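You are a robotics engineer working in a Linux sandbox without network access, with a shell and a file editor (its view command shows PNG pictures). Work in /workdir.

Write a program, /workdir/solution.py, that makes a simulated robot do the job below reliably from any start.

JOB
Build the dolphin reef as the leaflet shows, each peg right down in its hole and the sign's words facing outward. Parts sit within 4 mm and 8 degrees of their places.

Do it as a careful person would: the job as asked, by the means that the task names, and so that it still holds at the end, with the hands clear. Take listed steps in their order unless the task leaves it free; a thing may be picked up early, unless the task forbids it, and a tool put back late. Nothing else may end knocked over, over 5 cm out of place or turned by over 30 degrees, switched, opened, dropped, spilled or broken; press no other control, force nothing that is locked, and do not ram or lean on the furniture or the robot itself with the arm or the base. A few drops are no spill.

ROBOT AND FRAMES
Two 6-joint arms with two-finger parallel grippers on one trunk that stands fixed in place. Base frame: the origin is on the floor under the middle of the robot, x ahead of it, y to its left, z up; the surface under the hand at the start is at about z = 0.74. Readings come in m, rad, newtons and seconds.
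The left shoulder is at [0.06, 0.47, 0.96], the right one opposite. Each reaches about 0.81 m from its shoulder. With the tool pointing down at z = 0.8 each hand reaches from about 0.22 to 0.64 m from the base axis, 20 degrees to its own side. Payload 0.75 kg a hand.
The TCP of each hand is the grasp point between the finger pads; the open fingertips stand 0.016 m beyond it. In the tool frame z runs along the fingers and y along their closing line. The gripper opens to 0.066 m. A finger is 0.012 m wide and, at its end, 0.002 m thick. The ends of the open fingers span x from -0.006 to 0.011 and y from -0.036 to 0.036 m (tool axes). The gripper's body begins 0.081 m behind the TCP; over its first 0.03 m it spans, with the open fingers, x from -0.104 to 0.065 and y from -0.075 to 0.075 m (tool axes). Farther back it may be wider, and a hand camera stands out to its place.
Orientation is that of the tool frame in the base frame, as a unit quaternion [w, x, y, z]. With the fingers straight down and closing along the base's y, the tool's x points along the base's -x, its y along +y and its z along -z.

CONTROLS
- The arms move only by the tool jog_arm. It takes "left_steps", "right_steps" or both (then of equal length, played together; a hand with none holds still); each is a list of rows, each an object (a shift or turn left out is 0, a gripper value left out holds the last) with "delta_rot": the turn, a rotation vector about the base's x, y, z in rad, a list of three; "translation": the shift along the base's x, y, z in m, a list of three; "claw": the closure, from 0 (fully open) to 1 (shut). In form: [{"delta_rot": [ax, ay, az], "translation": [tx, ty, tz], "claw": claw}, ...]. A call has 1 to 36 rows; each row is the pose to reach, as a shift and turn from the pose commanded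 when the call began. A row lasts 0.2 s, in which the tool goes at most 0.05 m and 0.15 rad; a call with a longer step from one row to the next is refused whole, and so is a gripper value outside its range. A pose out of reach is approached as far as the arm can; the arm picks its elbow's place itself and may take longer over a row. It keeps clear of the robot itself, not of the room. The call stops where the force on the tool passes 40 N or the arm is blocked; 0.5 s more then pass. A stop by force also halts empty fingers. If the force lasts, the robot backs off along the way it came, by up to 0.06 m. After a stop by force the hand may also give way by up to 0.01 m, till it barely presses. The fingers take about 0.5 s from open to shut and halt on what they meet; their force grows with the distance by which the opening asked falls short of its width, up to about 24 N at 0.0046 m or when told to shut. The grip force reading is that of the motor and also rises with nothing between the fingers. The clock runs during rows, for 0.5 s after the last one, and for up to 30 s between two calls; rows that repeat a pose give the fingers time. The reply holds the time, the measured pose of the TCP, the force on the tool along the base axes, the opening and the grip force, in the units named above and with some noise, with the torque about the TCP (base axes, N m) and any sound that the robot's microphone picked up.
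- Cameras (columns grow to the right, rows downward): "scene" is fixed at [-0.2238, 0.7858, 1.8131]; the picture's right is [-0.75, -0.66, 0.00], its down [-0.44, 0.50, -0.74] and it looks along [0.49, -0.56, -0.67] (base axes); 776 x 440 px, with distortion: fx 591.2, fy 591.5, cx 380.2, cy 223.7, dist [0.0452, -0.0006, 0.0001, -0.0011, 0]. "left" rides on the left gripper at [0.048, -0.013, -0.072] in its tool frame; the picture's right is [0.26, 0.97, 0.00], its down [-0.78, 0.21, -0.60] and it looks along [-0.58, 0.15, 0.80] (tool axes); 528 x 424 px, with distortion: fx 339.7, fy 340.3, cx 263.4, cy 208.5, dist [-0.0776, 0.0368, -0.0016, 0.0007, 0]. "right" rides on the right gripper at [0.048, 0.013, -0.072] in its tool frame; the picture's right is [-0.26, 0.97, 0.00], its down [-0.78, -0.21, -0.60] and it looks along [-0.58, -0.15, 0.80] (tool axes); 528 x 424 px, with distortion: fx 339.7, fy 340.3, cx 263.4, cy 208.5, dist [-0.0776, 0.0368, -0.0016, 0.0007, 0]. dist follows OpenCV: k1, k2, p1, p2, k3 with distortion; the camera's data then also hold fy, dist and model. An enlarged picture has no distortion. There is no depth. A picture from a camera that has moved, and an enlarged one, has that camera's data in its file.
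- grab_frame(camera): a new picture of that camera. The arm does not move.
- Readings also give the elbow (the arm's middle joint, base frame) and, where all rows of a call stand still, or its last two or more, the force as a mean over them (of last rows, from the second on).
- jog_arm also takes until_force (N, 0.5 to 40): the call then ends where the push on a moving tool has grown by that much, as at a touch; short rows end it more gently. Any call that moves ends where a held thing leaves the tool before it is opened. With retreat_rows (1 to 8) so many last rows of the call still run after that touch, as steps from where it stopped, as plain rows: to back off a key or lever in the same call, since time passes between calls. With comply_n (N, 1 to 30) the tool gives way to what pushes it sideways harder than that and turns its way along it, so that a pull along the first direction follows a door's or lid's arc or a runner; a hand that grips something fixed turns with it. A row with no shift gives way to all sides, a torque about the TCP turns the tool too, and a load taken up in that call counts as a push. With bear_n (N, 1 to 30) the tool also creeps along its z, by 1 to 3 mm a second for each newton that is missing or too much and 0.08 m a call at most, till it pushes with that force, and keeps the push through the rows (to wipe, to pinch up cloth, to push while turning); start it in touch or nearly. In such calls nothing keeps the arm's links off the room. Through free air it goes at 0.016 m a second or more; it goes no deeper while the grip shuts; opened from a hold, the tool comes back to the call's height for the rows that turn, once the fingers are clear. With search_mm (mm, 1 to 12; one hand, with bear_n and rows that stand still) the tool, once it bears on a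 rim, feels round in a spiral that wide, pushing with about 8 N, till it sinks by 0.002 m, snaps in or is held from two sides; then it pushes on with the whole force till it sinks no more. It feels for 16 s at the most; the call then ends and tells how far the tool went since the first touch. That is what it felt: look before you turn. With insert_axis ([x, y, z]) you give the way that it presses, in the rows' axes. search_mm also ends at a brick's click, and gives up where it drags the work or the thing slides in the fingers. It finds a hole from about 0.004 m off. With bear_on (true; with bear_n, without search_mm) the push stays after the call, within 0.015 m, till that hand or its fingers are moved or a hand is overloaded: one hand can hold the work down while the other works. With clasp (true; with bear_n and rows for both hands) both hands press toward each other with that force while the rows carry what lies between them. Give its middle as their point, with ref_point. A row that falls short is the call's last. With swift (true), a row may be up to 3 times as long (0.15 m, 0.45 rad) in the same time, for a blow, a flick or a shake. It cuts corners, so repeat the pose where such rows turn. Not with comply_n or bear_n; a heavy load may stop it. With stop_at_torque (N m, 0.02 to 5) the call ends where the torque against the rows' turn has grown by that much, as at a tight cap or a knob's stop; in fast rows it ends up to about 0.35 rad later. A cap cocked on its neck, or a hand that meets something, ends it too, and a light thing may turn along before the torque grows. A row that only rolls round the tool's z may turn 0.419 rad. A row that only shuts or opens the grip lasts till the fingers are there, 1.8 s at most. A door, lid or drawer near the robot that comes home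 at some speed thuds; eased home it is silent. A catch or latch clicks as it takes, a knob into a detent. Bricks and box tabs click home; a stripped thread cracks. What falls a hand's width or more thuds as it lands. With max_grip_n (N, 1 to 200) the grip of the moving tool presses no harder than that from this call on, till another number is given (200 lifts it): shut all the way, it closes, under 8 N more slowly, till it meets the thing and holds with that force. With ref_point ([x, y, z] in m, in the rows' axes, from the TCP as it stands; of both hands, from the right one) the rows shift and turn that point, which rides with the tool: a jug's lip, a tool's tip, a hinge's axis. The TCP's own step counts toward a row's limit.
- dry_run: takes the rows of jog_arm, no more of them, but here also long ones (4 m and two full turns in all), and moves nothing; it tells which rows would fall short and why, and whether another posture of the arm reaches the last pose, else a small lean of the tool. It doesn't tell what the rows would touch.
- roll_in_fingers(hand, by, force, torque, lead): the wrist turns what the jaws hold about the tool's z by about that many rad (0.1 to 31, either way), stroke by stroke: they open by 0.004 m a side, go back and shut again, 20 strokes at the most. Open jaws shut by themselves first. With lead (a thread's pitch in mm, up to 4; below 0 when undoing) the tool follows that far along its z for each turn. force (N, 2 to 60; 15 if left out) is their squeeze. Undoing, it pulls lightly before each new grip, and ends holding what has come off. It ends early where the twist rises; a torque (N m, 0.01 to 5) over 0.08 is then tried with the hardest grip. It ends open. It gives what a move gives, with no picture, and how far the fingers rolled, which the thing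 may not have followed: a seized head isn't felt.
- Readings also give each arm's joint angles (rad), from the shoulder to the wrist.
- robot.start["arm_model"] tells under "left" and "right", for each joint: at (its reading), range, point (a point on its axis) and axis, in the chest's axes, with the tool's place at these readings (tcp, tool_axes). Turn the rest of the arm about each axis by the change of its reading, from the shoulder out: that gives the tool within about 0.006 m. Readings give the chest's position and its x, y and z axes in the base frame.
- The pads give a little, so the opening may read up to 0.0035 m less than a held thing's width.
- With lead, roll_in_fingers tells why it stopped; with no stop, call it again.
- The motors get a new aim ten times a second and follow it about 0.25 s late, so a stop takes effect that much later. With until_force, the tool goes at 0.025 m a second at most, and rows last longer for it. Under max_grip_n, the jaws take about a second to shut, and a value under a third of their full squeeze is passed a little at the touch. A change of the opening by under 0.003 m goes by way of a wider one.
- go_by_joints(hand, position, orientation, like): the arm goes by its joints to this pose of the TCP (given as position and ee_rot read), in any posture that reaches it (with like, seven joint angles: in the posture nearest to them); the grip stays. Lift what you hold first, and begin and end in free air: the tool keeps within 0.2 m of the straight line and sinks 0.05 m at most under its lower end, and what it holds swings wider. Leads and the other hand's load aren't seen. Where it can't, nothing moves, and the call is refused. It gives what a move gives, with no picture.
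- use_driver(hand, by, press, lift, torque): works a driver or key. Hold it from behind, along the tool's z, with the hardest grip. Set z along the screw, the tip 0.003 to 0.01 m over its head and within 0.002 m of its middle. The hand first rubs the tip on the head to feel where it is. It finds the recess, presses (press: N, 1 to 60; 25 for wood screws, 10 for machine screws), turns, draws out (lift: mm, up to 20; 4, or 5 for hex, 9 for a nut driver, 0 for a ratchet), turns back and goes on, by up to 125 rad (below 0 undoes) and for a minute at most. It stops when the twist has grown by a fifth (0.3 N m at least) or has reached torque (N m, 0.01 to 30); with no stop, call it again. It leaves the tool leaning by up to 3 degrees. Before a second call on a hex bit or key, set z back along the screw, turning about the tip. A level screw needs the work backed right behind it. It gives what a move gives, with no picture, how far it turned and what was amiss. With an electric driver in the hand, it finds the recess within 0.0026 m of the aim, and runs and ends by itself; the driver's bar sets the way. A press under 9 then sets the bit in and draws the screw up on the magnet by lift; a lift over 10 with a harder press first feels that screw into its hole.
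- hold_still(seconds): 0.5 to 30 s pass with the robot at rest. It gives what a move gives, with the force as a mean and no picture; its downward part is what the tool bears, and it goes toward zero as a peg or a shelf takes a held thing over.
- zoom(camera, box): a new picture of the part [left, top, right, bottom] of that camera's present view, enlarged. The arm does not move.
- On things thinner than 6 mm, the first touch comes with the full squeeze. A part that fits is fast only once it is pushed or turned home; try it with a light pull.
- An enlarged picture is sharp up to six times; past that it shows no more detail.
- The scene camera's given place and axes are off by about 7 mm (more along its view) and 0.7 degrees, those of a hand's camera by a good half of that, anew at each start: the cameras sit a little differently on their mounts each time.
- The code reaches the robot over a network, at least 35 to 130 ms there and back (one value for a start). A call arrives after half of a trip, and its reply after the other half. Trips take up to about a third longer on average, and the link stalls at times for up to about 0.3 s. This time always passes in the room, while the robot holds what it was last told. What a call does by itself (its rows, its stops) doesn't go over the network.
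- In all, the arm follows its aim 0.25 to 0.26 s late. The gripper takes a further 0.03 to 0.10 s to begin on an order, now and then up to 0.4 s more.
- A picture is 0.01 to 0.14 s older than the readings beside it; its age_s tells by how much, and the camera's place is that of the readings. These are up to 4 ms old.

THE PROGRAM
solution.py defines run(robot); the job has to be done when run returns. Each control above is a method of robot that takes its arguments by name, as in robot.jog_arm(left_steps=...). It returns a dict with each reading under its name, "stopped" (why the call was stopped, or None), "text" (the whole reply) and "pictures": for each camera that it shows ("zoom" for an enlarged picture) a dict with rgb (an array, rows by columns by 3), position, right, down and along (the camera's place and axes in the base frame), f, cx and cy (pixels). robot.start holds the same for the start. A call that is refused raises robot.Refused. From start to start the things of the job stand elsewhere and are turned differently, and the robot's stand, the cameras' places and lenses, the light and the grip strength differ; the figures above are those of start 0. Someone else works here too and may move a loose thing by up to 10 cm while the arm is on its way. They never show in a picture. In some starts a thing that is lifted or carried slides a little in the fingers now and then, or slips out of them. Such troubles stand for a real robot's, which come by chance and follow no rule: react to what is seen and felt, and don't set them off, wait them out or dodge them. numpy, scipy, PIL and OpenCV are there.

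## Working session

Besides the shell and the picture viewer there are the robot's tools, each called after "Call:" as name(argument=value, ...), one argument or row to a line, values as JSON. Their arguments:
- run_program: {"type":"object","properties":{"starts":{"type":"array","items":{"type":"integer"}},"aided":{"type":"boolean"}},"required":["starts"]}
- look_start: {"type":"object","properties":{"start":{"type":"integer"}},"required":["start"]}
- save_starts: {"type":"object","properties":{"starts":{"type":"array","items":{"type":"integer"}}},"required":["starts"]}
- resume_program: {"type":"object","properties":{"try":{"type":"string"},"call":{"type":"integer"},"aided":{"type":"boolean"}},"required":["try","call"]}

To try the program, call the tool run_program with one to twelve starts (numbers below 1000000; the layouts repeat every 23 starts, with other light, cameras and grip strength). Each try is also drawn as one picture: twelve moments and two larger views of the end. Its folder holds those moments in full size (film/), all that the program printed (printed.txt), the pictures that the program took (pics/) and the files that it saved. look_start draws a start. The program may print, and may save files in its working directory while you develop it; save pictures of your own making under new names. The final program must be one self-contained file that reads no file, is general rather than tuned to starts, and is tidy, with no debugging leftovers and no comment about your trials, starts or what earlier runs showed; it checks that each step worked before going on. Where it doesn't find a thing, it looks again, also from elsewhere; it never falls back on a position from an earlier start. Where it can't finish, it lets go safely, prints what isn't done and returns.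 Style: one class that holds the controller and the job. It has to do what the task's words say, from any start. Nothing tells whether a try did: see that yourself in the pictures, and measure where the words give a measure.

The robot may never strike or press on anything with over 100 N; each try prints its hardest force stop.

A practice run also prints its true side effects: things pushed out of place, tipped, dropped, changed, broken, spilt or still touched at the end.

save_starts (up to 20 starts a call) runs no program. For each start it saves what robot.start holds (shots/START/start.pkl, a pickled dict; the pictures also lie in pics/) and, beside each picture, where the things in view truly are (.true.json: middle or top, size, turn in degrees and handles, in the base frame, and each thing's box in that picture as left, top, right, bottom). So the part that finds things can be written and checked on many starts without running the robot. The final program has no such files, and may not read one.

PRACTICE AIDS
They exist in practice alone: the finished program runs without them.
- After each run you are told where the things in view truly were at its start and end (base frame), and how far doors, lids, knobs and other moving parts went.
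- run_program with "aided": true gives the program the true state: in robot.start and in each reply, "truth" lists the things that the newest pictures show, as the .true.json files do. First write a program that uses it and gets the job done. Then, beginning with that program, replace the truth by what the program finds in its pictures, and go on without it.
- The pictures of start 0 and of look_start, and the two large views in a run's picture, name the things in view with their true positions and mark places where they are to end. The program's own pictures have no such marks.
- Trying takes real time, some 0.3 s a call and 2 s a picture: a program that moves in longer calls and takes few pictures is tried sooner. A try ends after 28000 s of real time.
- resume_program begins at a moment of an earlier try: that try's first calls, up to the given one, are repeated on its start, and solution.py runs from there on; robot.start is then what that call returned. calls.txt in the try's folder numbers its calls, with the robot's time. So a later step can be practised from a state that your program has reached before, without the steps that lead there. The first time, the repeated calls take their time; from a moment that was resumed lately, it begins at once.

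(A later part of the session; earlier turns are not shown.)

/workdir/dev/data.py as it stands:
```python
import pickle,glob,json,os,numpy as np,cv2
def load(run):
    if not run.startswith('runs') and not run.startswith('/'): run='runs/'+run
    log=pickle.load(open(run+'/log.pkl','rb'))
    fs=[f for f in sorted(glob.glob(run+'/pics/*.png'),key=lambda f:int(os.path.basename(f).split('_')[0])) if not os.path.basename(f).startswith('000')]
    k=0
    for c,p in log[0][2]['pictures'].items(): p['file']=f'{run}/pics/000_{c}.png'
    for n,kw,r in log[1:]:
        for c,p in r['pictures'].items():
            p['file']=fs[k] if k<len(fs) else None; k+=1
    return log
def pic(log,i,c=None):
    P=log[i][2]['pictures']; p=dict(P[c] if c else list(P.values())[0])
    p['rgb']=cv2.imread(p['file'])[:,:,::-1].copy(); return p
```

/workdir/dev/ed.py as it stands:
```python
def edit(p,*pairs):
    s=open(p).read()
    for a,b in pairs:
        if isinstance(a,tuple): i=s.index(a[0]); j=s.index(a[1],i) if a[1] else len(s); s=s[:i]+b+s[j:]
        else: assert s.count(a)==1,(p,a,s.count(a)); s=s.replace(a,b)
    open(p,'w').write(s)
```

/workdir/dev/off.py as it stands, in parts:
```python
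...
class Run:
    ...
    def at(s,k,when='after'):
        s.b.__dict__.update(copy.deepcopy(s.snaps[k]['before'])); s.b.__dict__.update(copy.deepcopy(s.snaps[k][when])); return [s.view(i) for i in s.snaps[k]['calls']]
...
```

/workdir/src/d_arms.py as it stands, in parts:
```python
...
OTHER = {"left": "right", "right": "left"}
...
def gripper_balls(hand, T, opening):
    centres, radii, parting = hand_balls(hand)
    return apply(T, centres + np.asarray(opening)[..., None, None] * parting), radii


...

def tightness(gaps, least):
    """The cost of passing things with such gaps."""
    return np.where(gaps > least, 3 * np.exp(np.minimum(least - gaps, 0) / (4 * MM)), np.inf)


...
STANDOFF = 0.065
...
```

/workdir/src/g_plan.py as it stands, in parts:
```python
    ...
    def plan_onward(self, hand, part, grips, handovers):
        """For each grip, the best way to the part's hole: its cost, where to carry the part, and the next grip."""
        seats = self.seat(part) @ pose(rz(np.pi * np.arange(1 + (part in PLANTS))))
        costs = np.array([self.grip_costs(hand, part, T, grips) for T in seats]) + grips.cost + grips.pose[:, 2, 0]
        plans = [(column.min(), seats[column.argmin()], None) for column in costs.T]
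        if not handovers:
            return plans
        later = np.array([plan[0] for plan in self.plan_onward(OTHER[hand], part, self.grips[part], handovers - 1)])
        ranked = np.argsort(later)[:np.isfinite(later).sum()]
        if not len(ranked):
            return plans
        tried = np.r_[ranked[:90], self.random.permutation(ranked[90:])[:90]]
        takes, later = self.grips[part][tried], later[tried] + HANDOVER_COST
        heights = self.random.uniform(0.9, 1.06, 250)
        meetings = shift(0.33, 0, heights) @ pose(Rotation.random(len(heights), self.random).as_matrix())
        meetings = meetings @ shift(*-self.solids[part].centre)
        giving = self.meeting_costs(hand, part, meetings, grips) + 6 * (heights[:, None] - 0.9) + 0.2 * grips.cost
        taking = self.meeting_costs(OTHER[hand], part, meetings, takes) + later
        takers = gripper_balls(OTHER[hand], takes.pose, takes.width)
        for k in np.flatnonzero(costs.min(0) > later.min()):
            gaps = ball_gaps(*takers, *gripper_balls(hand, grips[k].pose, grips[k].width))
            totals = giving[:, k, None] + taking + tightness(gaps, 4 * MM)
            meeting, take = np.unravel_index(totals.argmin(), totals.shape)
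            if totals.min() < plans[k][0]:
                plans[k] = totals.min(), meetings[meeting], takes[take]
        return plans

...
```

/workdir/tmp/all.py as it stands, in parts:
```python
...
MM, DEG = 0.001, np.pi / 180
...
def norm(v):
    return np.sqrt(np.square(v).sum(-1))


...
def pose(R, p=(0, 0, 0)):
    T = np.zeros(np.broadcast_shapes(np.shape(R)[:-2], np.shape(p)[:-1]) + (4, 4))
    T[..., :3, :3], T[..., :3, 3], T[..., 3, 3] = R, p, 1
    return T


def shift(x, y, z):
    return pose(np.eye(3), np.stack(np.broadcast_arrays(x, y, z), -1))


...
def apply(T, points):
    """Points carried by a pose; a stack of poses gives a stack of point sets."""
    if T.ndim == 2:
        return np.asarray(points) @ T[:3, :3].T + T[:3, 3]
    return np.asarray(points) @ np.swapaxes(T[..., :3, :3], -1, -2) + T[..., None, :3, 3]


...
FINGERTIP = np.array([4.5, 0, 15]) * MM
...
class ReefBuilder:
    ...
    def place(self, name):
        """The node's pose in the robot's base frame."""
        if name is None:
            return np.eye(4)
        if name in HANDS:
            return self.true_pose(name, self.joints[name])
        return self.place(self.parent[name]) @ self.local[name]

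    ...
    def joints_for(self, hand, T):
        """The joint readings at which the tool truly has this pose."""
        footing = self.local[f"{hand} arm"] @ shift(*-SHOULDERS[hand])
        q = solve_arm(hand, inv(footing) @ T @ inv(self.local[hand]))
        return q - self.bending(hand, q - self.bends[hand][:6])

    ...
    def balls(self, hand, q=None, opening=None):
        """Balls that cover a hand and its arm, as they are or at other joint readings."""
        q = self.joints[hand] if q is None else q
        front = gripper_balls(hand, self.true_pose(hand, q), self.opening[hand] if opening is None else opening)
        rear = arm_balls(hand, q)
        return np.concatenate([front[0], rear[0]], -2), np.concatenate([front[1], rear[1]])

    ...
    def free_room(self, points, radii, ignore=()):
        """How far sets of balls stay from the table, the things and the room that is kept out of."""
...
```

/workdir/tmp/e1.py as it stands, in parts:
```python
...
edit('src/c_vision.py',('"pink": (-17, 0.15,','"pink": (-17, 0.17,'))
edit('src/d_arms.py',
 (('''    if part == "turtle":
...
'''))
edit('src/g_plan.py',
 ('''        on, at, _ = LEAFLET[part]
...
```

```bash
cd /workdir && cat src/i_job.py src/z_run.py; cat dev/harness.py dev/go.py
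```

```text
    # ------------------------------------------------------------ handling

    def home_in(self, hand, goal, stride=0.008):
        """Glides to a pose, and again while the readings show the tool off it."""
        for _ in range(3):
            self.glide(hand, goal, stride)
            if norm((self.place(hand) - goal)[:3, 3]) < 1.8 * MM:
                break

    def confirm(self, hand, part, expected):
        """Fits a part to the hand's own picture, and makes sure that it is still where it was expected."""
        view = self.watch(hand, part)
        self.fit([view], [part])
        moved = norm(apply(self.place(part), self.corners[part]) - apply(expected, self.corners[part])).max()
        if self.agreement(view, part, whole=False) < POOR_FIT or moved > 0.025:
            if not self.parent[part]:
                self.forget(part)
            raise Trouble(f"the {part} is not where it was expected")

    def grasp(self, hand, part, grip):
        """Closes in on a part under the eye of the hand's camera, and shuts the fingers on it."""
        expected, self.grip[hand] = self.place(part), grip
        self.set_opening(hand, grip.opening)
        self.travel(hand, self.joints_for(hand, expected @ grip.pose @ shift(0, 0, -STANDOFF)))
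        self.confirm(hand, part, expected)
        self.glide(hand, self.place(part) @ grip.pose @ shift(0, 0, -0.045), relax=False)
        self.home_in(hand, self.place(part) @ grip.pose)
        self.confirm(hand, part, expected)
        if norm((self.place(part) @ grip.pose - self.place(hand))[:3, 3]) > 2.2 * MM:
            self.home_in(hand, self.place(part) @ grip.pose)
        self.set_opening(hand, 0)
        if abs(self.opening[hand] + MM - grip.width) > 3 * MM + 0.1 * grip.width:
            raise Trouble(f"the {hand} hand has no good hold of the {part}")
        tips = shift(*FINGERTIP)
        miss = to_twist(inv(self.place(part) @ grip.pose @ tips) @ self.place(hand) @ tips) * (1, 0, 1, 0, 1, 0)
        self.put(part, hand, tips @ inv(grip.hold @ tips @ from_twist(miss)), 0.2, 0.3)

    def let_go(self, hand):
        """Opens the fingers and draws the hand back along them, as far as there is room."""
        self.set_opening(hand, max(self.grip[hand].opening, self.opening[hand]))
        way = self.place(hand) @ shift(0, 0, -np.linspace(0, STANDOFF, 14))
        q = self.joints_for(hand, way)
        steps = np.cumprod(joint_room(q) > -0.06).sum()
        if steps > 1:
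            self.glide(hand, way[steps - 1])

    def track(self, hand, views, mm, degrees):
        """Fits the held part, which may have slid and turned so much, or far more; tells whether it is made out."""
        part, prior, best = self.held(hand), self.belief(), None
        if self.opening[hand] < 2 * MM:
            raise Trouble(f"the {part} has slipped out of the {hand} hand")
        hold = inv(self.local[part]) @ shift(*FINGERTIP)
        by_faces = part not in ROUND_PARTS and abs(hold[1, 1]) > 0.9
        if by_faces:
            squaring = rot(np.cross(hold[:3, 1], (0, np.sign(hold[1, 1]), 0)))
            hold = pose(squaring @ hold[:3, :3], hold[:3, 3] * (1, 0, 1))
        for pivot in (None, 0, -20, 20, -40, 40, -65, 65):
            tips = hold @ pose(ry((pivot or 0) * DEG))
            slide, swing = (mm, degrees) if pivot is None else (5, 10)
            across, tilt = (0.2, 0.8) if by_faces else (slide / 2, swing / 2)
            self.believe(prior)
            self.put(part, hand, shift(*FINGERTIP) @ inv(tips), 0, 0)
            self.loosen(part, (slide, across, slide), (tilt, swing, tilt), tips)
            quality = self.fit(views, [part]) - (0 if pivot is None else 0.15 if pivot else 0.04)
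            if best is None or quality > best[0]:
                best = quality, self.belief()
            if best[0] > (SURE_FIT if pivot is None else 0.3):
                break
        self.believe(best[1])
        return best[0] > POOR_FIT

    def check_hold(self, hand, mm, degrees):
        self.track(hand, [self.watch(hand)], mm, degrees)

    def carry(self, hand, T):
        self.travel(hand, self.joints_for(hand, T @ inv(self.local[self.held(hand)])))

    def pick(self, part, careful):
        """Takes a part up from where it is; gives the hand that holds it."""
        if careful or self.parent[part] is None:
            self.inspect(part)
        _, hand, grip = self.plan_pick(part)
        self.tried_grips[part].append(grip.hold)
        self.grasp(hand, part, grip)
        self.glide(hand, shift(0, 0, 0.033) @ self.place(hand), 0.005)
        self.check_hold(hand, 2, 6)
        return hand

    def hand_over(self, giver, part, meeting, grip):
        self.carry(giver, meeting)
        self.check_hold(giver, 0.5, 1.5)
        self.grasp(OTHER[giver], part, grip)
        self.let_go(giver)
        self.check_hold(OTHER[giver], 2, 4)

    def lay_down(self, hand):
        part, T = self.held(hand), self.plan_laying(hand)
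        self.carry(hand, shift(0, 0, 0.035) @ T)
        self.glide(hand, T @ inv(self.local[part]), 0.005)
        self.attach(part, None)
        self.loosen(part, 3, 5)
        self.let_go(hand)

    # ------------------------------------------------------------ pegging

    def peg_error(self, part):
        """The twist from the mouth of a part's hole to the tip of its peg."""
        return to_twist(inv(self.seat(part)) @ self.place(part) @ PEG_TIP)

    def move_peg(self, hand, part, height, stride, relax=True):
        """Glides the peg's tip to a height over the mouth of its hole."""
        self.glide(hand, self.seat(part) @ shift(0, 0, height + PEG_LENGTH) @ inv(self.local[part]), stride, relax)

    def post_observer(self, hand, part, across):
        """Sets the other hand's camera where it sees the peg and its hole, across one camera's line of sight."""
        seat, observer = self.seat(part), OTHER[hand]
        line = unit((seat - self.place(f"{across} camera"))[:3, 3] * (1, 1, 0))
        goal = self.viewpoint(observer, apply(seat, block((-15, 15), (-8, 8), (2, 40)) * MM), part, 0.2,
                              lambda sight: 2 * np.abs(sight @ line) + 3 * np.abs(sight[..., 2] + 0.45))
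        if goal is not None:
            self.travel(observer, goal)
        self.open_wide(observer)
        self.watch(observer, part)

    def peg_views(self, hand, part):
        """Both hands' pictures of a part at its hole."""
        return [self.watch(OTHER[hand], part, apply(self.seat(part), 0.03 * UP), 0.13), self.watch(hand, part)]

    def watch_peg(self, hand, part):
        """Fits the held part and what it goes into to both hands' pictures."""
        views, on = self.peg_views(hand, part), LEAFLET[part][0]
        if max(self.agreement(view, on, whole=False) for view in views) < POOR_FIT:
            self.forget(on)
            raise Trouble(f"the {on} is not where it was expected")
        if not self.track(hand, views, 1, 2):
            raise Trouble(f"the {part} cannot be made out in the {hand} hand")
        if part == "sign" and self.read_sign(views[0]):
            raise Trouble("the sign's words face inward")

    def line_up(self, hand, part, offset):
        """Steers the peg's tip over its hole, mostly by the light joints, and lets the arm's weight bring it down."""
        way = np.zeros(6)
        for _ in range(16):
            q, error = self.joints[hand], self.peg_error(part) - np.r_[offset, np.zeros(4)]
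            J = adjoint(inv(self.local[part] @ PEG_TIP)) @ joint_twists(hand, q)
            sinking = J[:, 1] / J[2, 1]
            if error[2] < 0:
                return
            if error[2] < 2.5 * MM and norm((error - error[2] * sinking)[:2]) < 0.45 * MM and way[1] > 0.5:
                self.read(self.robot.hold_still(seconds=float(1 + 2 * error[2] / MM)))
                if self.peg_error(part)[2] > error[2] - 0.3 * MM:
                    return
                continue
            weights = np.array([1, 1, 0.5, 0.02, 0.02, 0.03])
            A, miss = J * weights[:, None], weights * (min(error[2] - 0.2 * MM, 2 * MM) * sinking - error)
            step = 0.8 * np.linalg.solve(A.T @ A + np.diag(np.square([0.03, 0.05, 0.08, 0.01, 0.01, 0.01])), A.T @ miss)
            step[1] = max(step[1], 0)
            new = np.where(np.abs(step) * norm(A.T) > 0.15 * MM, np.sign(step), way)
            lead = friction_lead(hand, q, new) - friction_lead(hand, q, way)
            self.send(hand, [tool_pose(hand, solve_arm(hand, self.aim[hand]) + step + lead)] * 2)
            way = new

    def insert(self, hand, part, seat):
        """Finds the hole with the peg, pushes the part right down and lets go of it."""
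        self.carry(hand, shift(0, 0, 0.035) @ seat)
        self.post_observer(hand, part, across=hand)
        self.check_hold(hand, 0.5, 1.5)
        for attempt in range(9):
            self.move_peg(hand, part, 7 * MM, 0.005)
            if attempt in (3, 6):
                self.post_observer(hand, part, across=OTHER[hand])
            self.watch_peg(hand, part)
            if norm((self.peg_error(part) - (0, 0, 7 * MM, 0, 0, 0)) * (1, 1, 0.7, 0.08, 0.08, 0.08)) > 2.5 * MM:
                self.move_peg(hand, part, 7 * MM, 0.005)
            self.line_up(hand, part, 0.5 * MM * np.sqrt(max(attempt - 1, 0)) * rz(2.4 * attempt)[:2, 0])
            self.move_peg(hand, part, -10 * MM, 0.003, relax=False)
            if self.peg_error(part)[2] < -6.5 * MM:
                self.move_peg(hand, part, -PEG_LENGTH - 5 * MM, 0.003, relax=False)
                self.loosen(hand, 1.5, 0.4)
                self.watch_peg(hand, part)
                if self.is_seated(part, 2.5 * MM):
                    self.follow(hand, [self.joints_for(hand, self.place(part) @ inv(self.local[part]))])
                    self.attach(part, LEAFLET[part][0])
                    self.let_go(hand)
                    return
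        raise Trouble(f"the peg of the {part} does not go into its hole")

    def is_seated(self, part, gap=1.3 * MM):
        error = to_twist(inv(self.seat(part)) @ self.place(part))
        return norm(error[:2]) < 2.5 * MM and abs(error[2]) < gap and norm(error[3:]) < 6 * DEG

    def open_wide(self, hand):
        if self.opening[hand] < WIDE_OPEN - 4 * MM and self.clearance(hand, self.joints[hand][None], WIDE_OPEN) > 0.01:
            self.set_opening(hand, WIDE_OPEN)

    # ------------------------------------------------------------ the job

    def install(self, part, careful):
        """Takes a part to its hole, from hand to hand where need be, and checks that it stands there."""
        hand = self.parent[part] if self.parent[part] in HANDS else self.pick(part, careful)
        for _ in range(6):
            target, grip = self.plan_next(hand, part)
            if grip is None:
                break
            self.hand_over(hand, part, target, grip)
            hand = OTHER[hand]
        else:
            raise Trouble(f"no hand gets a useful hold of the {part}")
        self.insert(hand, part, target)
        self.loosen(part, (0.5, 0.5, 1), 1.5)
        if self.fit(self.peg_views(hand, part), [part]) < POOR_FIT or not self.is_seated(part):
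            raise Trouble(f"the {part} is not right down in its hole")

    def recover(self, keep_hold):
        """After a trouble: sees what the hands still hold, gets them clear, and lays a part down unless it is kept."""
        self.read(self.robot.hold_still(seconds=1.5))
        for hand in sorted(HANDS, key=lambda hand: bool(self.held(hand))):
            if self.held(hand) and self.opening[hand] < 2 * MM:
                self.forget(self.held(hand))
            if self.clearance(hand, self.joints[hand][None]) < 0.01:
                if self.held(hand) or hand not in self.grip:
                    self.glide(hand, shift(0, 0, 0.025) @ self.place(hand), 0.005)
                else:
                    self.let_go(hand)
            self.take_up_command(hand)
            if self.held(hand):
                self.check_hold(hand, 2, 6)
                if not keep_hold:
                    self.lay_down(hand)

    def attempt(self, step, *arguments):
        """Runs a step; tells whether it worked, and prints why not."""
        try:
            step(*arguments)
        except (Trouble, self.robot.Refused) as trouble:
            print(f"Trouble: {trouble}.")
            return False
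        return True

    def prepare(self):
        """Finds the base, the boards and the parts."""
        for hand in HANDS:
            self.take_up_command(hand)
        self.travel("left", REST["left"])
        self.search()
        self.bench = self.place("base")

    def take_stock(self):
        """Makes sure that the parts that were put in are still taken to stand in their holes."""
        if out := [part for part in self.done if not self.is_seated(part)]:
            self.done = [part for part in self.done if part not in out]
            raise Trouble(f"not in its hole any more: {', '.join(out)}")

    def next_part(self, part, careful):
        self.search()
        self.take_stock()
        if careful and self.parent[part] == LEAFLET[part][0]:
            self.inspect(part)
        if self.parent[part] in HANDS or not self.is_seated(part):
            self.install(part, careful)
        self.done.append(part)

    def check_reef(self):
        """Looks the reef over with both hands; a part that does not stand in its hole counts as not done."""
        doubtful = set()
        for hand in HANDS:
            goal = self.viewpoint(hand, np.array([self.middle(part) for part in LEAFLET]) + 0.08 * UP, None, 0.3,
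                                  lambda sight: 3 * np.abs(sight[..., 2] + 0.5) - sight[..., 0])
            if goal is not None:
                self.travel(hand, goal)
                self.open_wide(hand)
                view = self.watch(hand)
                for trace in self.traces([view], LEAFLET):
                    if trace.share > 0.5:
                        self.loosen(trace.name, (0.2, 0.2, 0.7), 0.5)
                        if self.fit([view], [trace.name]) < POOR_FIT or not self.is_seated(trace.name):
                            doubtful.add(trace.name)
        for part in doubtful:
            self.inspect(part)
        self.take_stock()

    def withdraw(self):
        for hand in HANDS:
            self.travel(hand, REST[hand])

    def build(self):
        """Puts the parts in, in the leaflet's order, trying each several times."""
        failures = dict.fromkeys(LEAFLET, 0)
        going = any(self.attempt(self.prepare) for _ in range(2))
        while going and len(self.done) < len(LEAFLET):
            part = next(part for part in LEAFLET if part not in self.done)
            if not self.attempt(self.next_part, part, failures[part] > 0):
                self.attempt(self.recover, failures[part] % 3 < 2)
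            elif len(self.done) == len(LEAFLET):
                self.attempt(self.check_reef)
            failures[part] += 1
            going = failures[part] < 9 or part in self.done
        self.attempt(self.withdraw)
        left_over = [part for part in LEAFLET if part not in self.done]
        print(f"Not done: {', '.join(left_over)}." if left_over else "The dolphin reef is built.")


def run(robot):
    ReefBuilder(robot).build()


import pickle,time,copy,os,traceback
np.set_printoptions(precision=1,suppress=True,linewidth=200)
TN={'green seaweed':'seaweed','pegged turtle':'turtle','title sign':'sign','large leaping dolphin':'large dolphin','medium leaping dolphin':'medium dolphin','small leaping dolphin':'small dolphin','reef base':'base'}
def tname(t): return ('coral board' if t['centre'][1]>0 else 'dolphin board') if t['name']=='drying board' else TN.get(t['name'],t['name'])
def tw(T): x=to_twist(T); return np.r_[x[:3]/MM,x[3:]/DEG]
class Tap:
    def __init__(s,robot):
        s.robot=robot; s.start=robot.start; s.Refused=robot.Refused; s.log=[]; s.truth={}; s.note('start',{},robot.start)
    def note(s,name,kw,r):
        o={k:v for k,v in r.items() if k!='pictures'}; o['pictures']={c:{k:v for k,v in p.items() if k!='rgb'} for c,p in r.get('pictures',{}).items()}
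        s.log.append((name,kw,o))
        if 'left_position' in r: s.last=r
        for t in r.get('truth',[]): s.truth[tname(t)]=t
    def __getattr__(s,name):
        def f(**kw):
            r=getattr(s.robot,name)(**kw); s.note(name,kw,r); return r
        return f
def overlay(b,view,names=None,scale=1):
    im=cv2.resize(np.clip(view.image[:,:,::-1],0,255).astype(np.uint8),None,fx=scale,fy=scale,interpolation=cv2.INTER_CUBIC)
    for t in b.traces([view],names or b.things()+list(FINGERS),3/scale):
        u=np.round((t.pixels+.5)*scale-.5).astype(int); im[u[:,1],u[:,0]]=(0,0,255) if t.name=='seaweed' else (0,255,0)
    return im
KEEP=('local','parent','bends','cov','joints','opening','aim','grip')
class Dev(ReefBuilder):
    def __init__(s,robot):
        s.t0=time.time(); s.out=open('dev.txt','w'); s.snaps=[]; s.brief=[]; super().__init__(Tap(robot))
    def say(s,*a,loud=False):
        t='[%d %.0fs] '%(len(s.robot.log)-1,s.robot.last['time_s'])+' '.join('%.2f'%x if isinstance(x,(float,np.floating)) else str(x) for x in a); s.out.write(t+'\n'); s.out.flush()
        if loud: print(t)
    def state(s): return copy.deepcopy({k:getattr(s,k) for k in KEEP})
    def look(s,*a,**k):
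        v=super().look(*a,**k); v.call=len(s.robot.log)-1; return v
    def fit(s,views,names,*a,**k):
        st=s.state(); cam=views[0].camera; T0={n:s.relative(n,cam)[0] for n in names}; t=time.process_time(); q=super().fit(views,names,*a,**k)
        s.snaps.append(dict(calls=[v.call for v in views],names=list(names),before=st,after={k:v for k,v in s.state().items() if k!='cov'},q=q))
        if q and 'finger' not in names[0]: s.say('  fit#%d'%(len(s.snaps)-1),cam[0],names[0] if len(names)==1 else 'all',q,tw(inv(T0[names[-1]])@s.relative(names[-1],cam)[0]))
        return q
    def agreement(s,view,name,**k):
        a=super().agreement(view,name,**k); s.ag.append((a,name))
        if k: s.say('  agree',name,a)
        return a
    ag=[]
    def identify(s,view,names,spot,*a):
        st=s.state(); t=time.process_time(); s.ag=[]; ok=super().identify(view,names,spot,*a)
        s.snaps.append(dict(calls=[view.call],names=list(names),spot=spot,before=st,after={k:v for k,v in s.state().items() if k!='cov'},q=sorted(s.ag)[::-1]))
        s.say('  identify#%d'%(len(s.snaps)-1),spot*100,ok,*['%s %.2f'%x[::-1] for x in sorted(s.ag)[::-1][:4]] or [names[0]],'%.1fs'%(time.process_time()-t)); return ok
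    def pe(s,part): e=s.peg_error(part); return np.r_[e[:3]/MM,e[3:]/DEG]
    def read(s,r):
        super().read(r)
        if getattr(s,'lining',None): s.say('    line',s.robot.log[-1][0][:4],s.pe(s.lining[1]),'lag',1000*(solve_arm(s.lining[0],s.aim[s.lining[0]])-s.joints[s.lining[0]]-friction_lead(s.lining[0],s.joints[s.lining[0]],0)))
    def line_up(s,hand,part,*a):
        s.say('   line_up',s.pe(part)); s.lining=hand,part; s.pecks+=1
        try: return super().line_up(hand,part,*a)
        finally: s.lining=None
    pecks=0
    def move_peg(s,hand,part,h,*a,**k): super().move_peg(hand,part,h,*a,**k); s.say('   move_peg',h*1000,s.pe(part),s.robot.last[hand+'_force'])
    def watch_peg(s,hand,part,*a): super().watch_peg(hand,part,*a); s.say('   watch_peg',s.pe(part),'hold',s.inhand(hand))
    def inhand(s,hand): return tw(inv(s.grip[hand].hold@shift(*FINGERTIP))@inv(s.local[s.held(hand)])@shift(*FINGERTIP))
    def check_hold(s,hand,*a,**k): r=super().check_hold(hand,*a,**k); s.say('  hold',s.inhand(hand),s.opening[hand]*1000); return r
    def grasp(s,hand,part,g):
        s.say(' grasp',hand,part,'at',apply(g.pose,FINGERTIP)*1000,'z',g.pose[:3,2],'y',g.pose[:3,1],'open',g.opening*1000); s.hands+=hand[0]
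        try: super().grasp(hand,part,g)
        finally: s.say('  closed',s.opening[hand]*1000,'of',g.width*1000,s.inhand(hand) if s.held(hand) else '')
    hands=''
    def plan_pick(s,part):
        t=time.process_time(); r=super().plan_pick(part); s.say(' plan_pick',r[0],r[1],'%.1fs'%(time.process_time()-t)); s.cost=r[0]; return r
    def travel(s,hand,goal):
        t=time.process_time(); super().travel(hand,goal); s.say('  travel',hand,np.round(goal*10),'gap %.0f'%(1000*s.clearance(hand,s.joints[hand][None])[0]),'%.1fs'%(time.process_time()-t))
    def install(s,part,*a):
        s.say('INSTALL',part); s.pecks=0; s.hands=''; s.cost=0; t=s.robot.last['time_s']
        try: super().install(part,*a); s.say(' SEATED',s.pe(part))
        finally: s.brief.append('%s %.0f %s p%d %.0fs'%(''.join(w[:3] for w in part.split()),s.cost,s.hands,s.pecks,s.robot.last['time_s']-t))
    def prepare(s): super().prepare(); s.say('PREPARED',s.errors() if s.robot.truth else '')
    def forget(s,n): s.say(' forget',n,'by',traceback.extract_stack()[-2].name); super().forget(n)
    def recover(s,*a): s.say('RECOVER',*a); super().recover(*a)
    def lay_down(s,*a): s.say(' LAY',*a); super().lay_down(*a)
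    def inspect(s,*a): s.say(' inspect',*a); super().inspect(*a)
    def check_reef(s):
        s.say('CHECK'); super().check_reef()
        for p in LEAFLET: s.say('  ',p,s.pe(p))
    def attempt(s,step,*a):
        def f(*a):
            try: step(*a)
            except Exception as e: s.say('FAILED',step.__name__,repr(e),[x.name for x in traceback.extract_tb(e.__traceback__)]); print('[%d]'%(len(s.robot.log)-1),end=' '); raise
        return super().attempt(f,*a)
    def errors(s):
        o=[]
        for n in SHAPES:
            t=s.robot.truth.get(n)
            if n not in s.local: o.append(n+' MISSING'); continue
            if t is None: o.append(n+' no truth'); continue
            T=s.place(n); e=(s.middle(n)-t['centre'])*1000; dy=(np.arctan2(T[1,0],T[0,0])/DEG-t['yaw']+(90 if n in PLANTS else 180))%(180 if n in PLANTS else 360)-(90 if n in PLANTS else 180); dt=np.arccos(min(T[2,2],1))/DEG-t['tilt']
            if norm(e)>6 or abs(dy)>5 or abs(dt)>5: o.append('%s %s yaw %.0f tilt %.0f/%.0f'%(n,e,dy,dt,t['tilt']))
        return '; '.join(o)
    def from_truth(s):
        T=s.robot.truth
        for n in SHAPES:
            if n in T and T[n]['tilt']==0 and n not in s.local:
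                P=pose(rz(T[n]['yaw']*DEG),T[n]['centre'])@shift(*-s.solids[n].centre); P[2,3]={'base':.782,'coral board':.76,'dolphin board':.76}.get(n,.76+DRYING[n][1][2]*MM if n in DRYING else .753)
                s.put(n,None,P,(1,1,0.05),(0.02,0.02,0.7))
        for p,(n,at) in DRYING.items():
            if n not in s.local and p in s.local: s.put(n,None,s.place(p)@shift(*-np.array(at)*MM),(1.5,1.5,0.05),(0.02,0.02,0.7))
    def close(s):
        pickle.dump(s.robot.log,open('log.pkl','wb')); pickle.dump(s.snaps,open('snaps.pkl','wb')); print(' | '.join(s.brief)); print('real %.0f s, cpu %.0f s'%(time.time()-s.t0,time.process_time()))
def run(robot):
    b=Dev(robot)
    try: main(b)
    finally: b.close()
def main(b): b.build()
```

```bash
cd /workdir && grep -n -B12 -A3 "no room" runs/017_start152/dev.txt | cut -c1-220 | head -70; cat dev/off.py
```

```text
385-[282 533s]   closed 17.00 of 18.00 [-0.2  0.  -1.8  0.  -0.2  0. ]
386-[284 536s]   fit#257 l all 0.78 [ 0.1 -0.2  1.2  0.  -0.1 -0. ]
387-[284 536s]   fit#258 l tall wave 0.49 [ 0.1 -0.8  0.  -0.4  0.1  0.2]
388-[284 536s]   fit#259 l tall wave 0.51 [ 0.1 -0.9 -0.  -0.4  0.1  0.2]
389-[284 536s]   hold [ 0.  -0.  -1.7 -0.4 -0.2  0.2] 17.00
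390-[285 544s]   travel right [ 2. -3. 17.  0. 15.  0.] gap 30 0.1s
391-[286 550s]   travel left [13.  3. 15. -5. 10.  5.] gap 30 0.1s
392-[287 550s]   fit#261 l all 0.55 [-0.5  0.9 -0.8  0.   0.1  0.1]
393-[287 550s]   fit#262 l tall wave 0.64 [-0.   0.5  0.1  0.2 -0.   1.5]
394-[287 550s]   hold [-0.1 -0.1 -1.6  0.2 -0.2  1.5] 17.00
395-[287 550s]  grasp right tall wave at [-1.   0.  33.4] z [-0.9  0.  -0.5] y [ 0. -1. -0.] open 38.00
396-[288 551s]   closed 37.70 of 18.00 
397:[288 551s] FAILED next_part Trouble('there is no room for the right arm') ['f', 'next_part', 'install', 'install', 'hand_over', 'grasp', 'grasp', 'travel', 'travel', 'route']
398-[288 551s] RECOVER True
399-[292 555s]   fit#264 l all 0.55 [ 0.   0.  -0.1 -0.   0.   0. ]
400-[292 555s]   fit#265 l tall wave 0.65 [-0.   0.6  0.1  0.2 -0.   1.5]
401-[292 555s]   hold [-0.1 -0.1 -1.5  0.2 -0.2  1.5] 17.00
402-[292 555s] INSTALL tall wave
403-[293 559s]   travel left [ 9.  3. 15.  3.  9. -4.] gap 30 0.0s
404-[294 559s]   fit#267 l all 0.60 [-0.4  0.9 -0.8  0.1  0.1  0. ]
405-[294 559s]   fit#268 l tall wave 0.50 [-0.4 -0.9 -0.1 -0.4  0.1 -0. ]
406-[294 559s]   fit#269 l tall wave 0.52 [-0.4 -0.8 -0.2 -0.4  0.1  0.1]
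407-[294 559s]   hold [-0.2 -0.  -1.6 -0.4 -0.3 -0. ] 17.00
408-[294 559s]  grasp right tall wave at [-1.   0.  33.4] z [-0.9  0.  -0.5] y [ 0. -1. -0.] open 38.00
409-[295 561s]   closed 37.70 of 18.00 
410:[295 561s] FAILED next_part Trouble('there is no room for the right arm') ['f', 'next_part', 'install', 'install', 'hand_over', 'grasp', 'grasp', 'travel', 'travel', 'route']
411-[295 561s] RECOVER True
412-[299 565s]   fit#271 l all 0.60 [-0.2 -0.4 -0.3 -0.1  0.1 -0. ]
413-[299 565s]   fit#272 l tall wave 0.52 [-0.  -0.7 -0.1 -0.4  0.   0.1]
414-[299 565s]   fit#273 l tall wave 0.53 [-0.  -0.8 -0.1 -0.4  0.   0. ]
415-[299 565s]   hold [-0.2 -0.  -1.7 -0.4 -0.4  0.1] 17.00
416-[299 565s] INSTALL tall wave
417-[301 572s]   travel left [  9.   4.  12.   3.  12. -20.] gap 30 0.1s
418-[302 572s]   fit#275 l all 0.52 [ 0.4  1.6  0.2  0.1 -0.   0.1]
419-[302 572s]   fit#276 l tall wave 0.54 [ 0.2  0.2  0.   0.  -0.1  1.5]
420-[302 572s]   fit#277 l tall wave 0.54 [ 0.2  0.2 -0.1  0.  -0.1  1.5]
421-[302 572s]   hold [-0.2 -0.1 -1.6  0.  -0.3  1.5] 17.00
422-[302 572s]  grasp right tall wave at [-1.   0.  33.4] z [-0.9  0.  -0.5] y [ 0. -1. -0.] open 38.00
423-[303 574s]   closed 37.70 of 18.00 
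424:[303 574s] FAILED next_part Trouble('there is no room for the right arm') ['f', 'next_part', 'install', 'install', 'hand_over', 'grasp', 'grasp', 'travel', 'travel', 'route']
425-[303 574s] RECOVER False
426-[307 578s]   fit#279 l all 0.51 [-0.4  0.  -0.6 -0.   0.1 -0. ]
427-[307 578s]   fit#280 l tall wave 0.55 [-0.   0.   0.2 -0.  -0.   1.2]
import sys,glob; sys.path.insert(0,'/workdir/dev')
from data import load,pic
for f in sorted(glob.glob('/workdir/src/*.py')): pass
SRC=''.join(open(f).read() for f in sorted(glob.glob('/workdir/src/*.py')))+open('/workdir/dev/harness.py').read()
open('/workdir/tmp/all.py','w').write(SRC); exec(compile(SRC,'/workdir/tmp/all.py','exec'))
_df=distance_field
def distance_field(solid):
    import hashlib; f='/workdir/tmp/df_%s.pkl'%hashlib.md5(solid.verts.tobytes()).hexdigest()[:10]
    if not os.path.exists(f): pickle.dump(_df(solid),open(f,'wb'))
    return pickle.load(open(f,'rb'))
class Run:
    def __init__(s,name):
        s.dir=glob.glob('/workdir/runs/'+name)[-1]; s.L=load(s.dir); st=dict(s.L[0][2]); st['pictures']={c:pic(s.L,0,c) for c in st['pictures']}
        s.b=ReefBuilder(SimpleNamespace(start=st))
        if os.path.exists(s.dir+'/snaps.pkl'): s.snaps=pickle.load(open(s.dir+'/snaps.pkl','rb'))
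    def view(s,i):
        c=s.L[i][1]['camera']; return make_view(c if c=='scene' else c+' camera',pic(s.L,i),s.b.whites[c])
    def at(s,k,when='after'):
        s.b.__dict__.update(copy.deepcopy(s.snaps[k]['before'])); s.b.__dict__.update(copy.deepcopy(s.snaps[k][when])); return [s.view(i) for i in s.snaps[k]['calls']]
def sheet(ims,cols=3,out='/workdir/tmp/m.png',scale=1):
    h=max(i.shape[0] for i in ims); w=max(i.shape[1] for i in ims); cols=min(cols,len(ims)); S=np.zeros((-(-len(ims)//cols)*h,cols*w,3),np.uint8)
    for k,i in enumerate(ims): S[k//cols*h:][:i.shape[0],k%cols*w:k%cols*w+i.shape[1]]=i
    cv2.imwrite(out,cv2.resize(S,None,fx=scale,fy=scale,interpolation=cv2.INTER_AREA))
def label(im,t): cv2.putText(im,t,(4,16),0,0.55,(0,0,255),2); return im
def plot(curves,W=1200,H=260,title='',dots=True):
    im=np.full((H,W,3),255,np.uint8); X=np.concatenate([np.asarray(c[0],float) for c in curves]); Y=np.concatenate([np.asarray(c[1],float) for c in curves])
    x0,x1,y0,y1=np.nanmin(X),np.nanmax(X),np.nanmin(Y),np.nanmax(Y); f=lambda x,y:(int(40+(x-x0)/(x1-x0+1e-9)*(W-50)),int(H-18-(y-y0)/(y1-y0+1e-9)*(H-28)))
    def ticks(a,b,n): s=10**np.floor(np.log10((b-a+1e-9)/n)); s*=next(m for m in (1,2,5,10) if (b-a)/(s*m)<=n); return np.arange(np.ceil(a/s),b/s+1e-9)*s
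    for y in ticks(y0,y1,8): cv2.line(im,f(x0,y),f(x1,y),(220,220,220)); cv2.putText(im,'%g'%y,(0,f(0,y)[1]+4),0,0.38,(0,0,0))
    for x in ticks(x0,x1,W//60): cv2.line(im,f(x,y0),f(x,y1),(220,220,220)); cv2.putText(im,'%g'%x,(f(x,0)[0]-8,H-3),0,0.38,(0,0,0))
    for (x,y,*o),c in zip(curves,[(255,0,0),(0,150,0),(0,0,255),(0,0,0),(200,0,200),(0,170,220)]*9):
        P=[f(a,b) for a,b in zip(x,y) if np.isfinite(a+b)]
        if not o: cv2.polylines(im,[np.array(P)],False,c)
        for p in P: cv2.circle(im,p,1+bool(o),c,-1)
    cv2.putText(im,title,(50,14),0,0.5,(0,0,0)); return im
```

```bash
cd /workdir && cat > tmp/nr.py <<'E'
from off import *
r=Run('017_start152'); b=r.b
for k in (262,269,277):
    r.at(k); b.bench=b.place('base')
    g=[g for g in b.grips['tall wave'] if norm(apply(g.pose,FINGERTIP)*1000-(-1,0,33.4))<1 and norm(g.pose[:3,2]-(-0.87,0,-0.5))<0.08 and g.pose[1,1]<0][0]
    for d in (0,0.02,0.045,0.065):
        q=b.joints_for('right',b.place('tall wave')@g.pose@shift(0,0,-d))
        c,ra=b.balls('right',q,g.opening); o,ro=b.balls('left')
        G=norm(c[:,None]-o)-ra[:,None]-ro; i,j=np.unravel_index(G.argmin(),G.shape)
        fr=b.free_room(c[:,None],ra[:,None])
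        print(k,d,'%.1f'%(G.min()*1000),i,j,len(c),'free',fr.min()*1000,fr.argmin())
E
./py tmp/nr.py
```

```text
262 0 12.9 68 43 83 free 10.099049888849258 4
262 0.02 2.9 68 69 83 free 10.433305286169052 0
262 0.045 -6.9 68 69 83 free 26.017828144431114 1
262 0.065 -6.6 68 69 83 free 30.0 0
269 0 13.5 68 43 83 free 10.09940751671791 1
269 0.02 3.1 69 68 83 free 10.43442473590374 0
269 0.045 -6.6 69 68 83 free 26.016658403277397 1
269 0.065 -6.3 69 68 83 free 30.0 0
277 0 12.9 68 43 83 free 10.099439181685447 0
277 0.02 3.1 69 68 83 free 10.43345429778099 0
277 0.045 -6.6 68 69 83 free 26.01868868649006 1
277 0.065 -6.4 68 69 83 free 30.0 0
```

```bash
cd /workdir && cat > tmp/e.py <<'E'
from ed import edit
edit('src/d_arms.py',
('''def tightness(gaps, least):''','''def swept_balls(hand, grips):
    """Balls that cover the gripper at some grips, and its body on the way there and back."""
    centres, radii = gripper_balls(hand, grips.pose, grips.width)
    body = radii > 13 * MM
    behind = [centres[..., body, :] - share * STANDOFF * grips.pose[..., None, :3, 2] for share in (0.5, 1)]
    return np.concatenate([centres, *behind], -2), np.r_[radii, radii[body], radii[body]]


def tightness(gaps, least):'''))
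edit('src/g_plan.py',
('takers = gripper_balls(OTHER[hand], takes.pose, takes.width)','takers = swept_balls(OTHER[hand], takes)'),
('*gripper_balls(hand, grips[k].pose, grips[k].width))','*swept_balls(hand, grips[k]))'))
E
./py tmp/e.py; cat dev/feas.py; grep -n -B14 -A14 "forget short wave by inspect" runs/017_start148/dev.txt | cut -c1-200
```

```text
from fake import *
os.chdir('/workdir/tmp')
def chain(b,part):
    t=time.time()
    try: c,h,g=b.plan_pick(part)
    except Trouble: return 'NONE'
    o='%.1f %s'%(c,h[0]); G=b.grips[part]; k=np.abs(G.pose-g.pose).sum((1,2)).argmin()
    if np.abs(G.pose[k]-g.pose).sum()>1e-6: o+='~'
    return o+' %.0fs'%(time.time()-t)
if __name__=='__main__':
  for n in map(int,sys.argv[1:]):
    b=Dev(Fake(n)); b.from_truth()
    for p,(bd,at) in DRYING.items():
        if p not in b.local and bd in b.local: b.put(p,None,b.place(bd)@shift(*np.array(at)*MM),1,1)
        if p in b.local: b.attach(p,bd)
    if 'base' not in b.local: print(n,'no base'); continue
    out=[]
    for part in LEAFLET:
        out.append(chain(b,part) if part in b.local else '-')
        b.put(part,LEAFLET[part][0],shift(*np.array(LEAFLET[part][1])*MM),1,1)
    print('%2d'%n,' | '.join('%-10s'%o for o in out),flush=True)
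205-[149 316s]   fit#138 l orange coral 0.54 [-0.5 -0.2  0.2 -0.2  0.3 -0.1]
206-[149 316s]    watch_peg [ -0.7   0.1 -12.7  -0.1   0.5  -0.2] hold [-0.  -0.1  0.6  1.7  0.  -0.5]
207-[153 322s]   fit#139 l all 0.65 [ 0.1 -0.1  0.  -0.  -0.  -0. ]
208-[154 322s]   fit#141 r all 0.84 [ 0.  -0.5 -0.1 -0.   0.  -0.1]
209-[154 322s]   fit#142 l orange coral 0.59 [-0.  -0.1 -0.3  0.1 -0.5  0.2]
210-[154 322s]  SEATED [ -0.5   0.2 -12.9   0.1  -0.1   0.1]
211-[154 322s] INSTALL short wave
212-[154 322s]  inspect short wave
213-[155 330s]   travel left [ -2.   8.  10.   7.  10. -22.] gap 30 0.3s
214-[156 330s]   fit#144 l all 0.63 [ 0.  -0.1 -0.7 -0.   0.   0. ]
215-[157 330s]   fit#145 l short wave 0.00 [0. 0. 0. 0. 0. 0.]
216-[157 330s]   agree short wave 0.00
217-[157 330s]  forget short wave by locate
218-[157 330s]   identify#146 [76.9 36.3 76.7] False tall wave 0.42 tall wave 0.39 tall wave 0.37 tall wave 0.02 1.8s
219:[157 330s]  forget short wave by inspect
220-[158 337s]   travel left [  2.   6.  10.  -2.  10. -24.] gap 30 0.1s
221-[159 337s]   fit#148 l all 0.74 [0.1 1.8 0.3 0.1 0.  0.1]
222-[160 342s]   travel right [ 2. -5. 20.  0. 17. -1.] gap 30 0.1s
223-[162 344s]   fit#150 r all 0.55 [-0.2  0.7  0.7  0.1  0.   0. ]
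224-[163 348s]   travel right [11.  2. 13.  1. 17.  6.] gap 30 0.0s
225-[164 348s]   fit#152 r all 0.53 [ 0.7  0.   0.4  0.  -0.  -0.1]
226-[166 356s]   travel left [ 8. -2. 18.  1. 17.  6.] gap 30 0.1s
227-[167 356s]   fit#154 l all 0.67 [-0.4  0.3 -0.7 -0.   0.1  0. ]
228-[168 356s]   identify#155 [38.  32.8 76. ] True short wave 0.66 short wave 0.66 1.5s
229-[169 362s]   travel left [12.  2. 21. -7. 14. 11.] gap 30 0.0s
230-[170 362s]   fit#157 l all 0.71 [ 0.1 -0.3  0.1 -0.1 -0.  -0. ]
231-[171 362s]   fit#158 l short wave 0.73 [-0.4  0.9 -0.5  0.1 -0.1 -0.9]
232-[171 362s]   agree short wave 0.72
233-[171 362s]  plan_pick 8.89 left 2.7s
```

```bash
cd /workdir && ./mk go
```

```text
2014 solution.py
```

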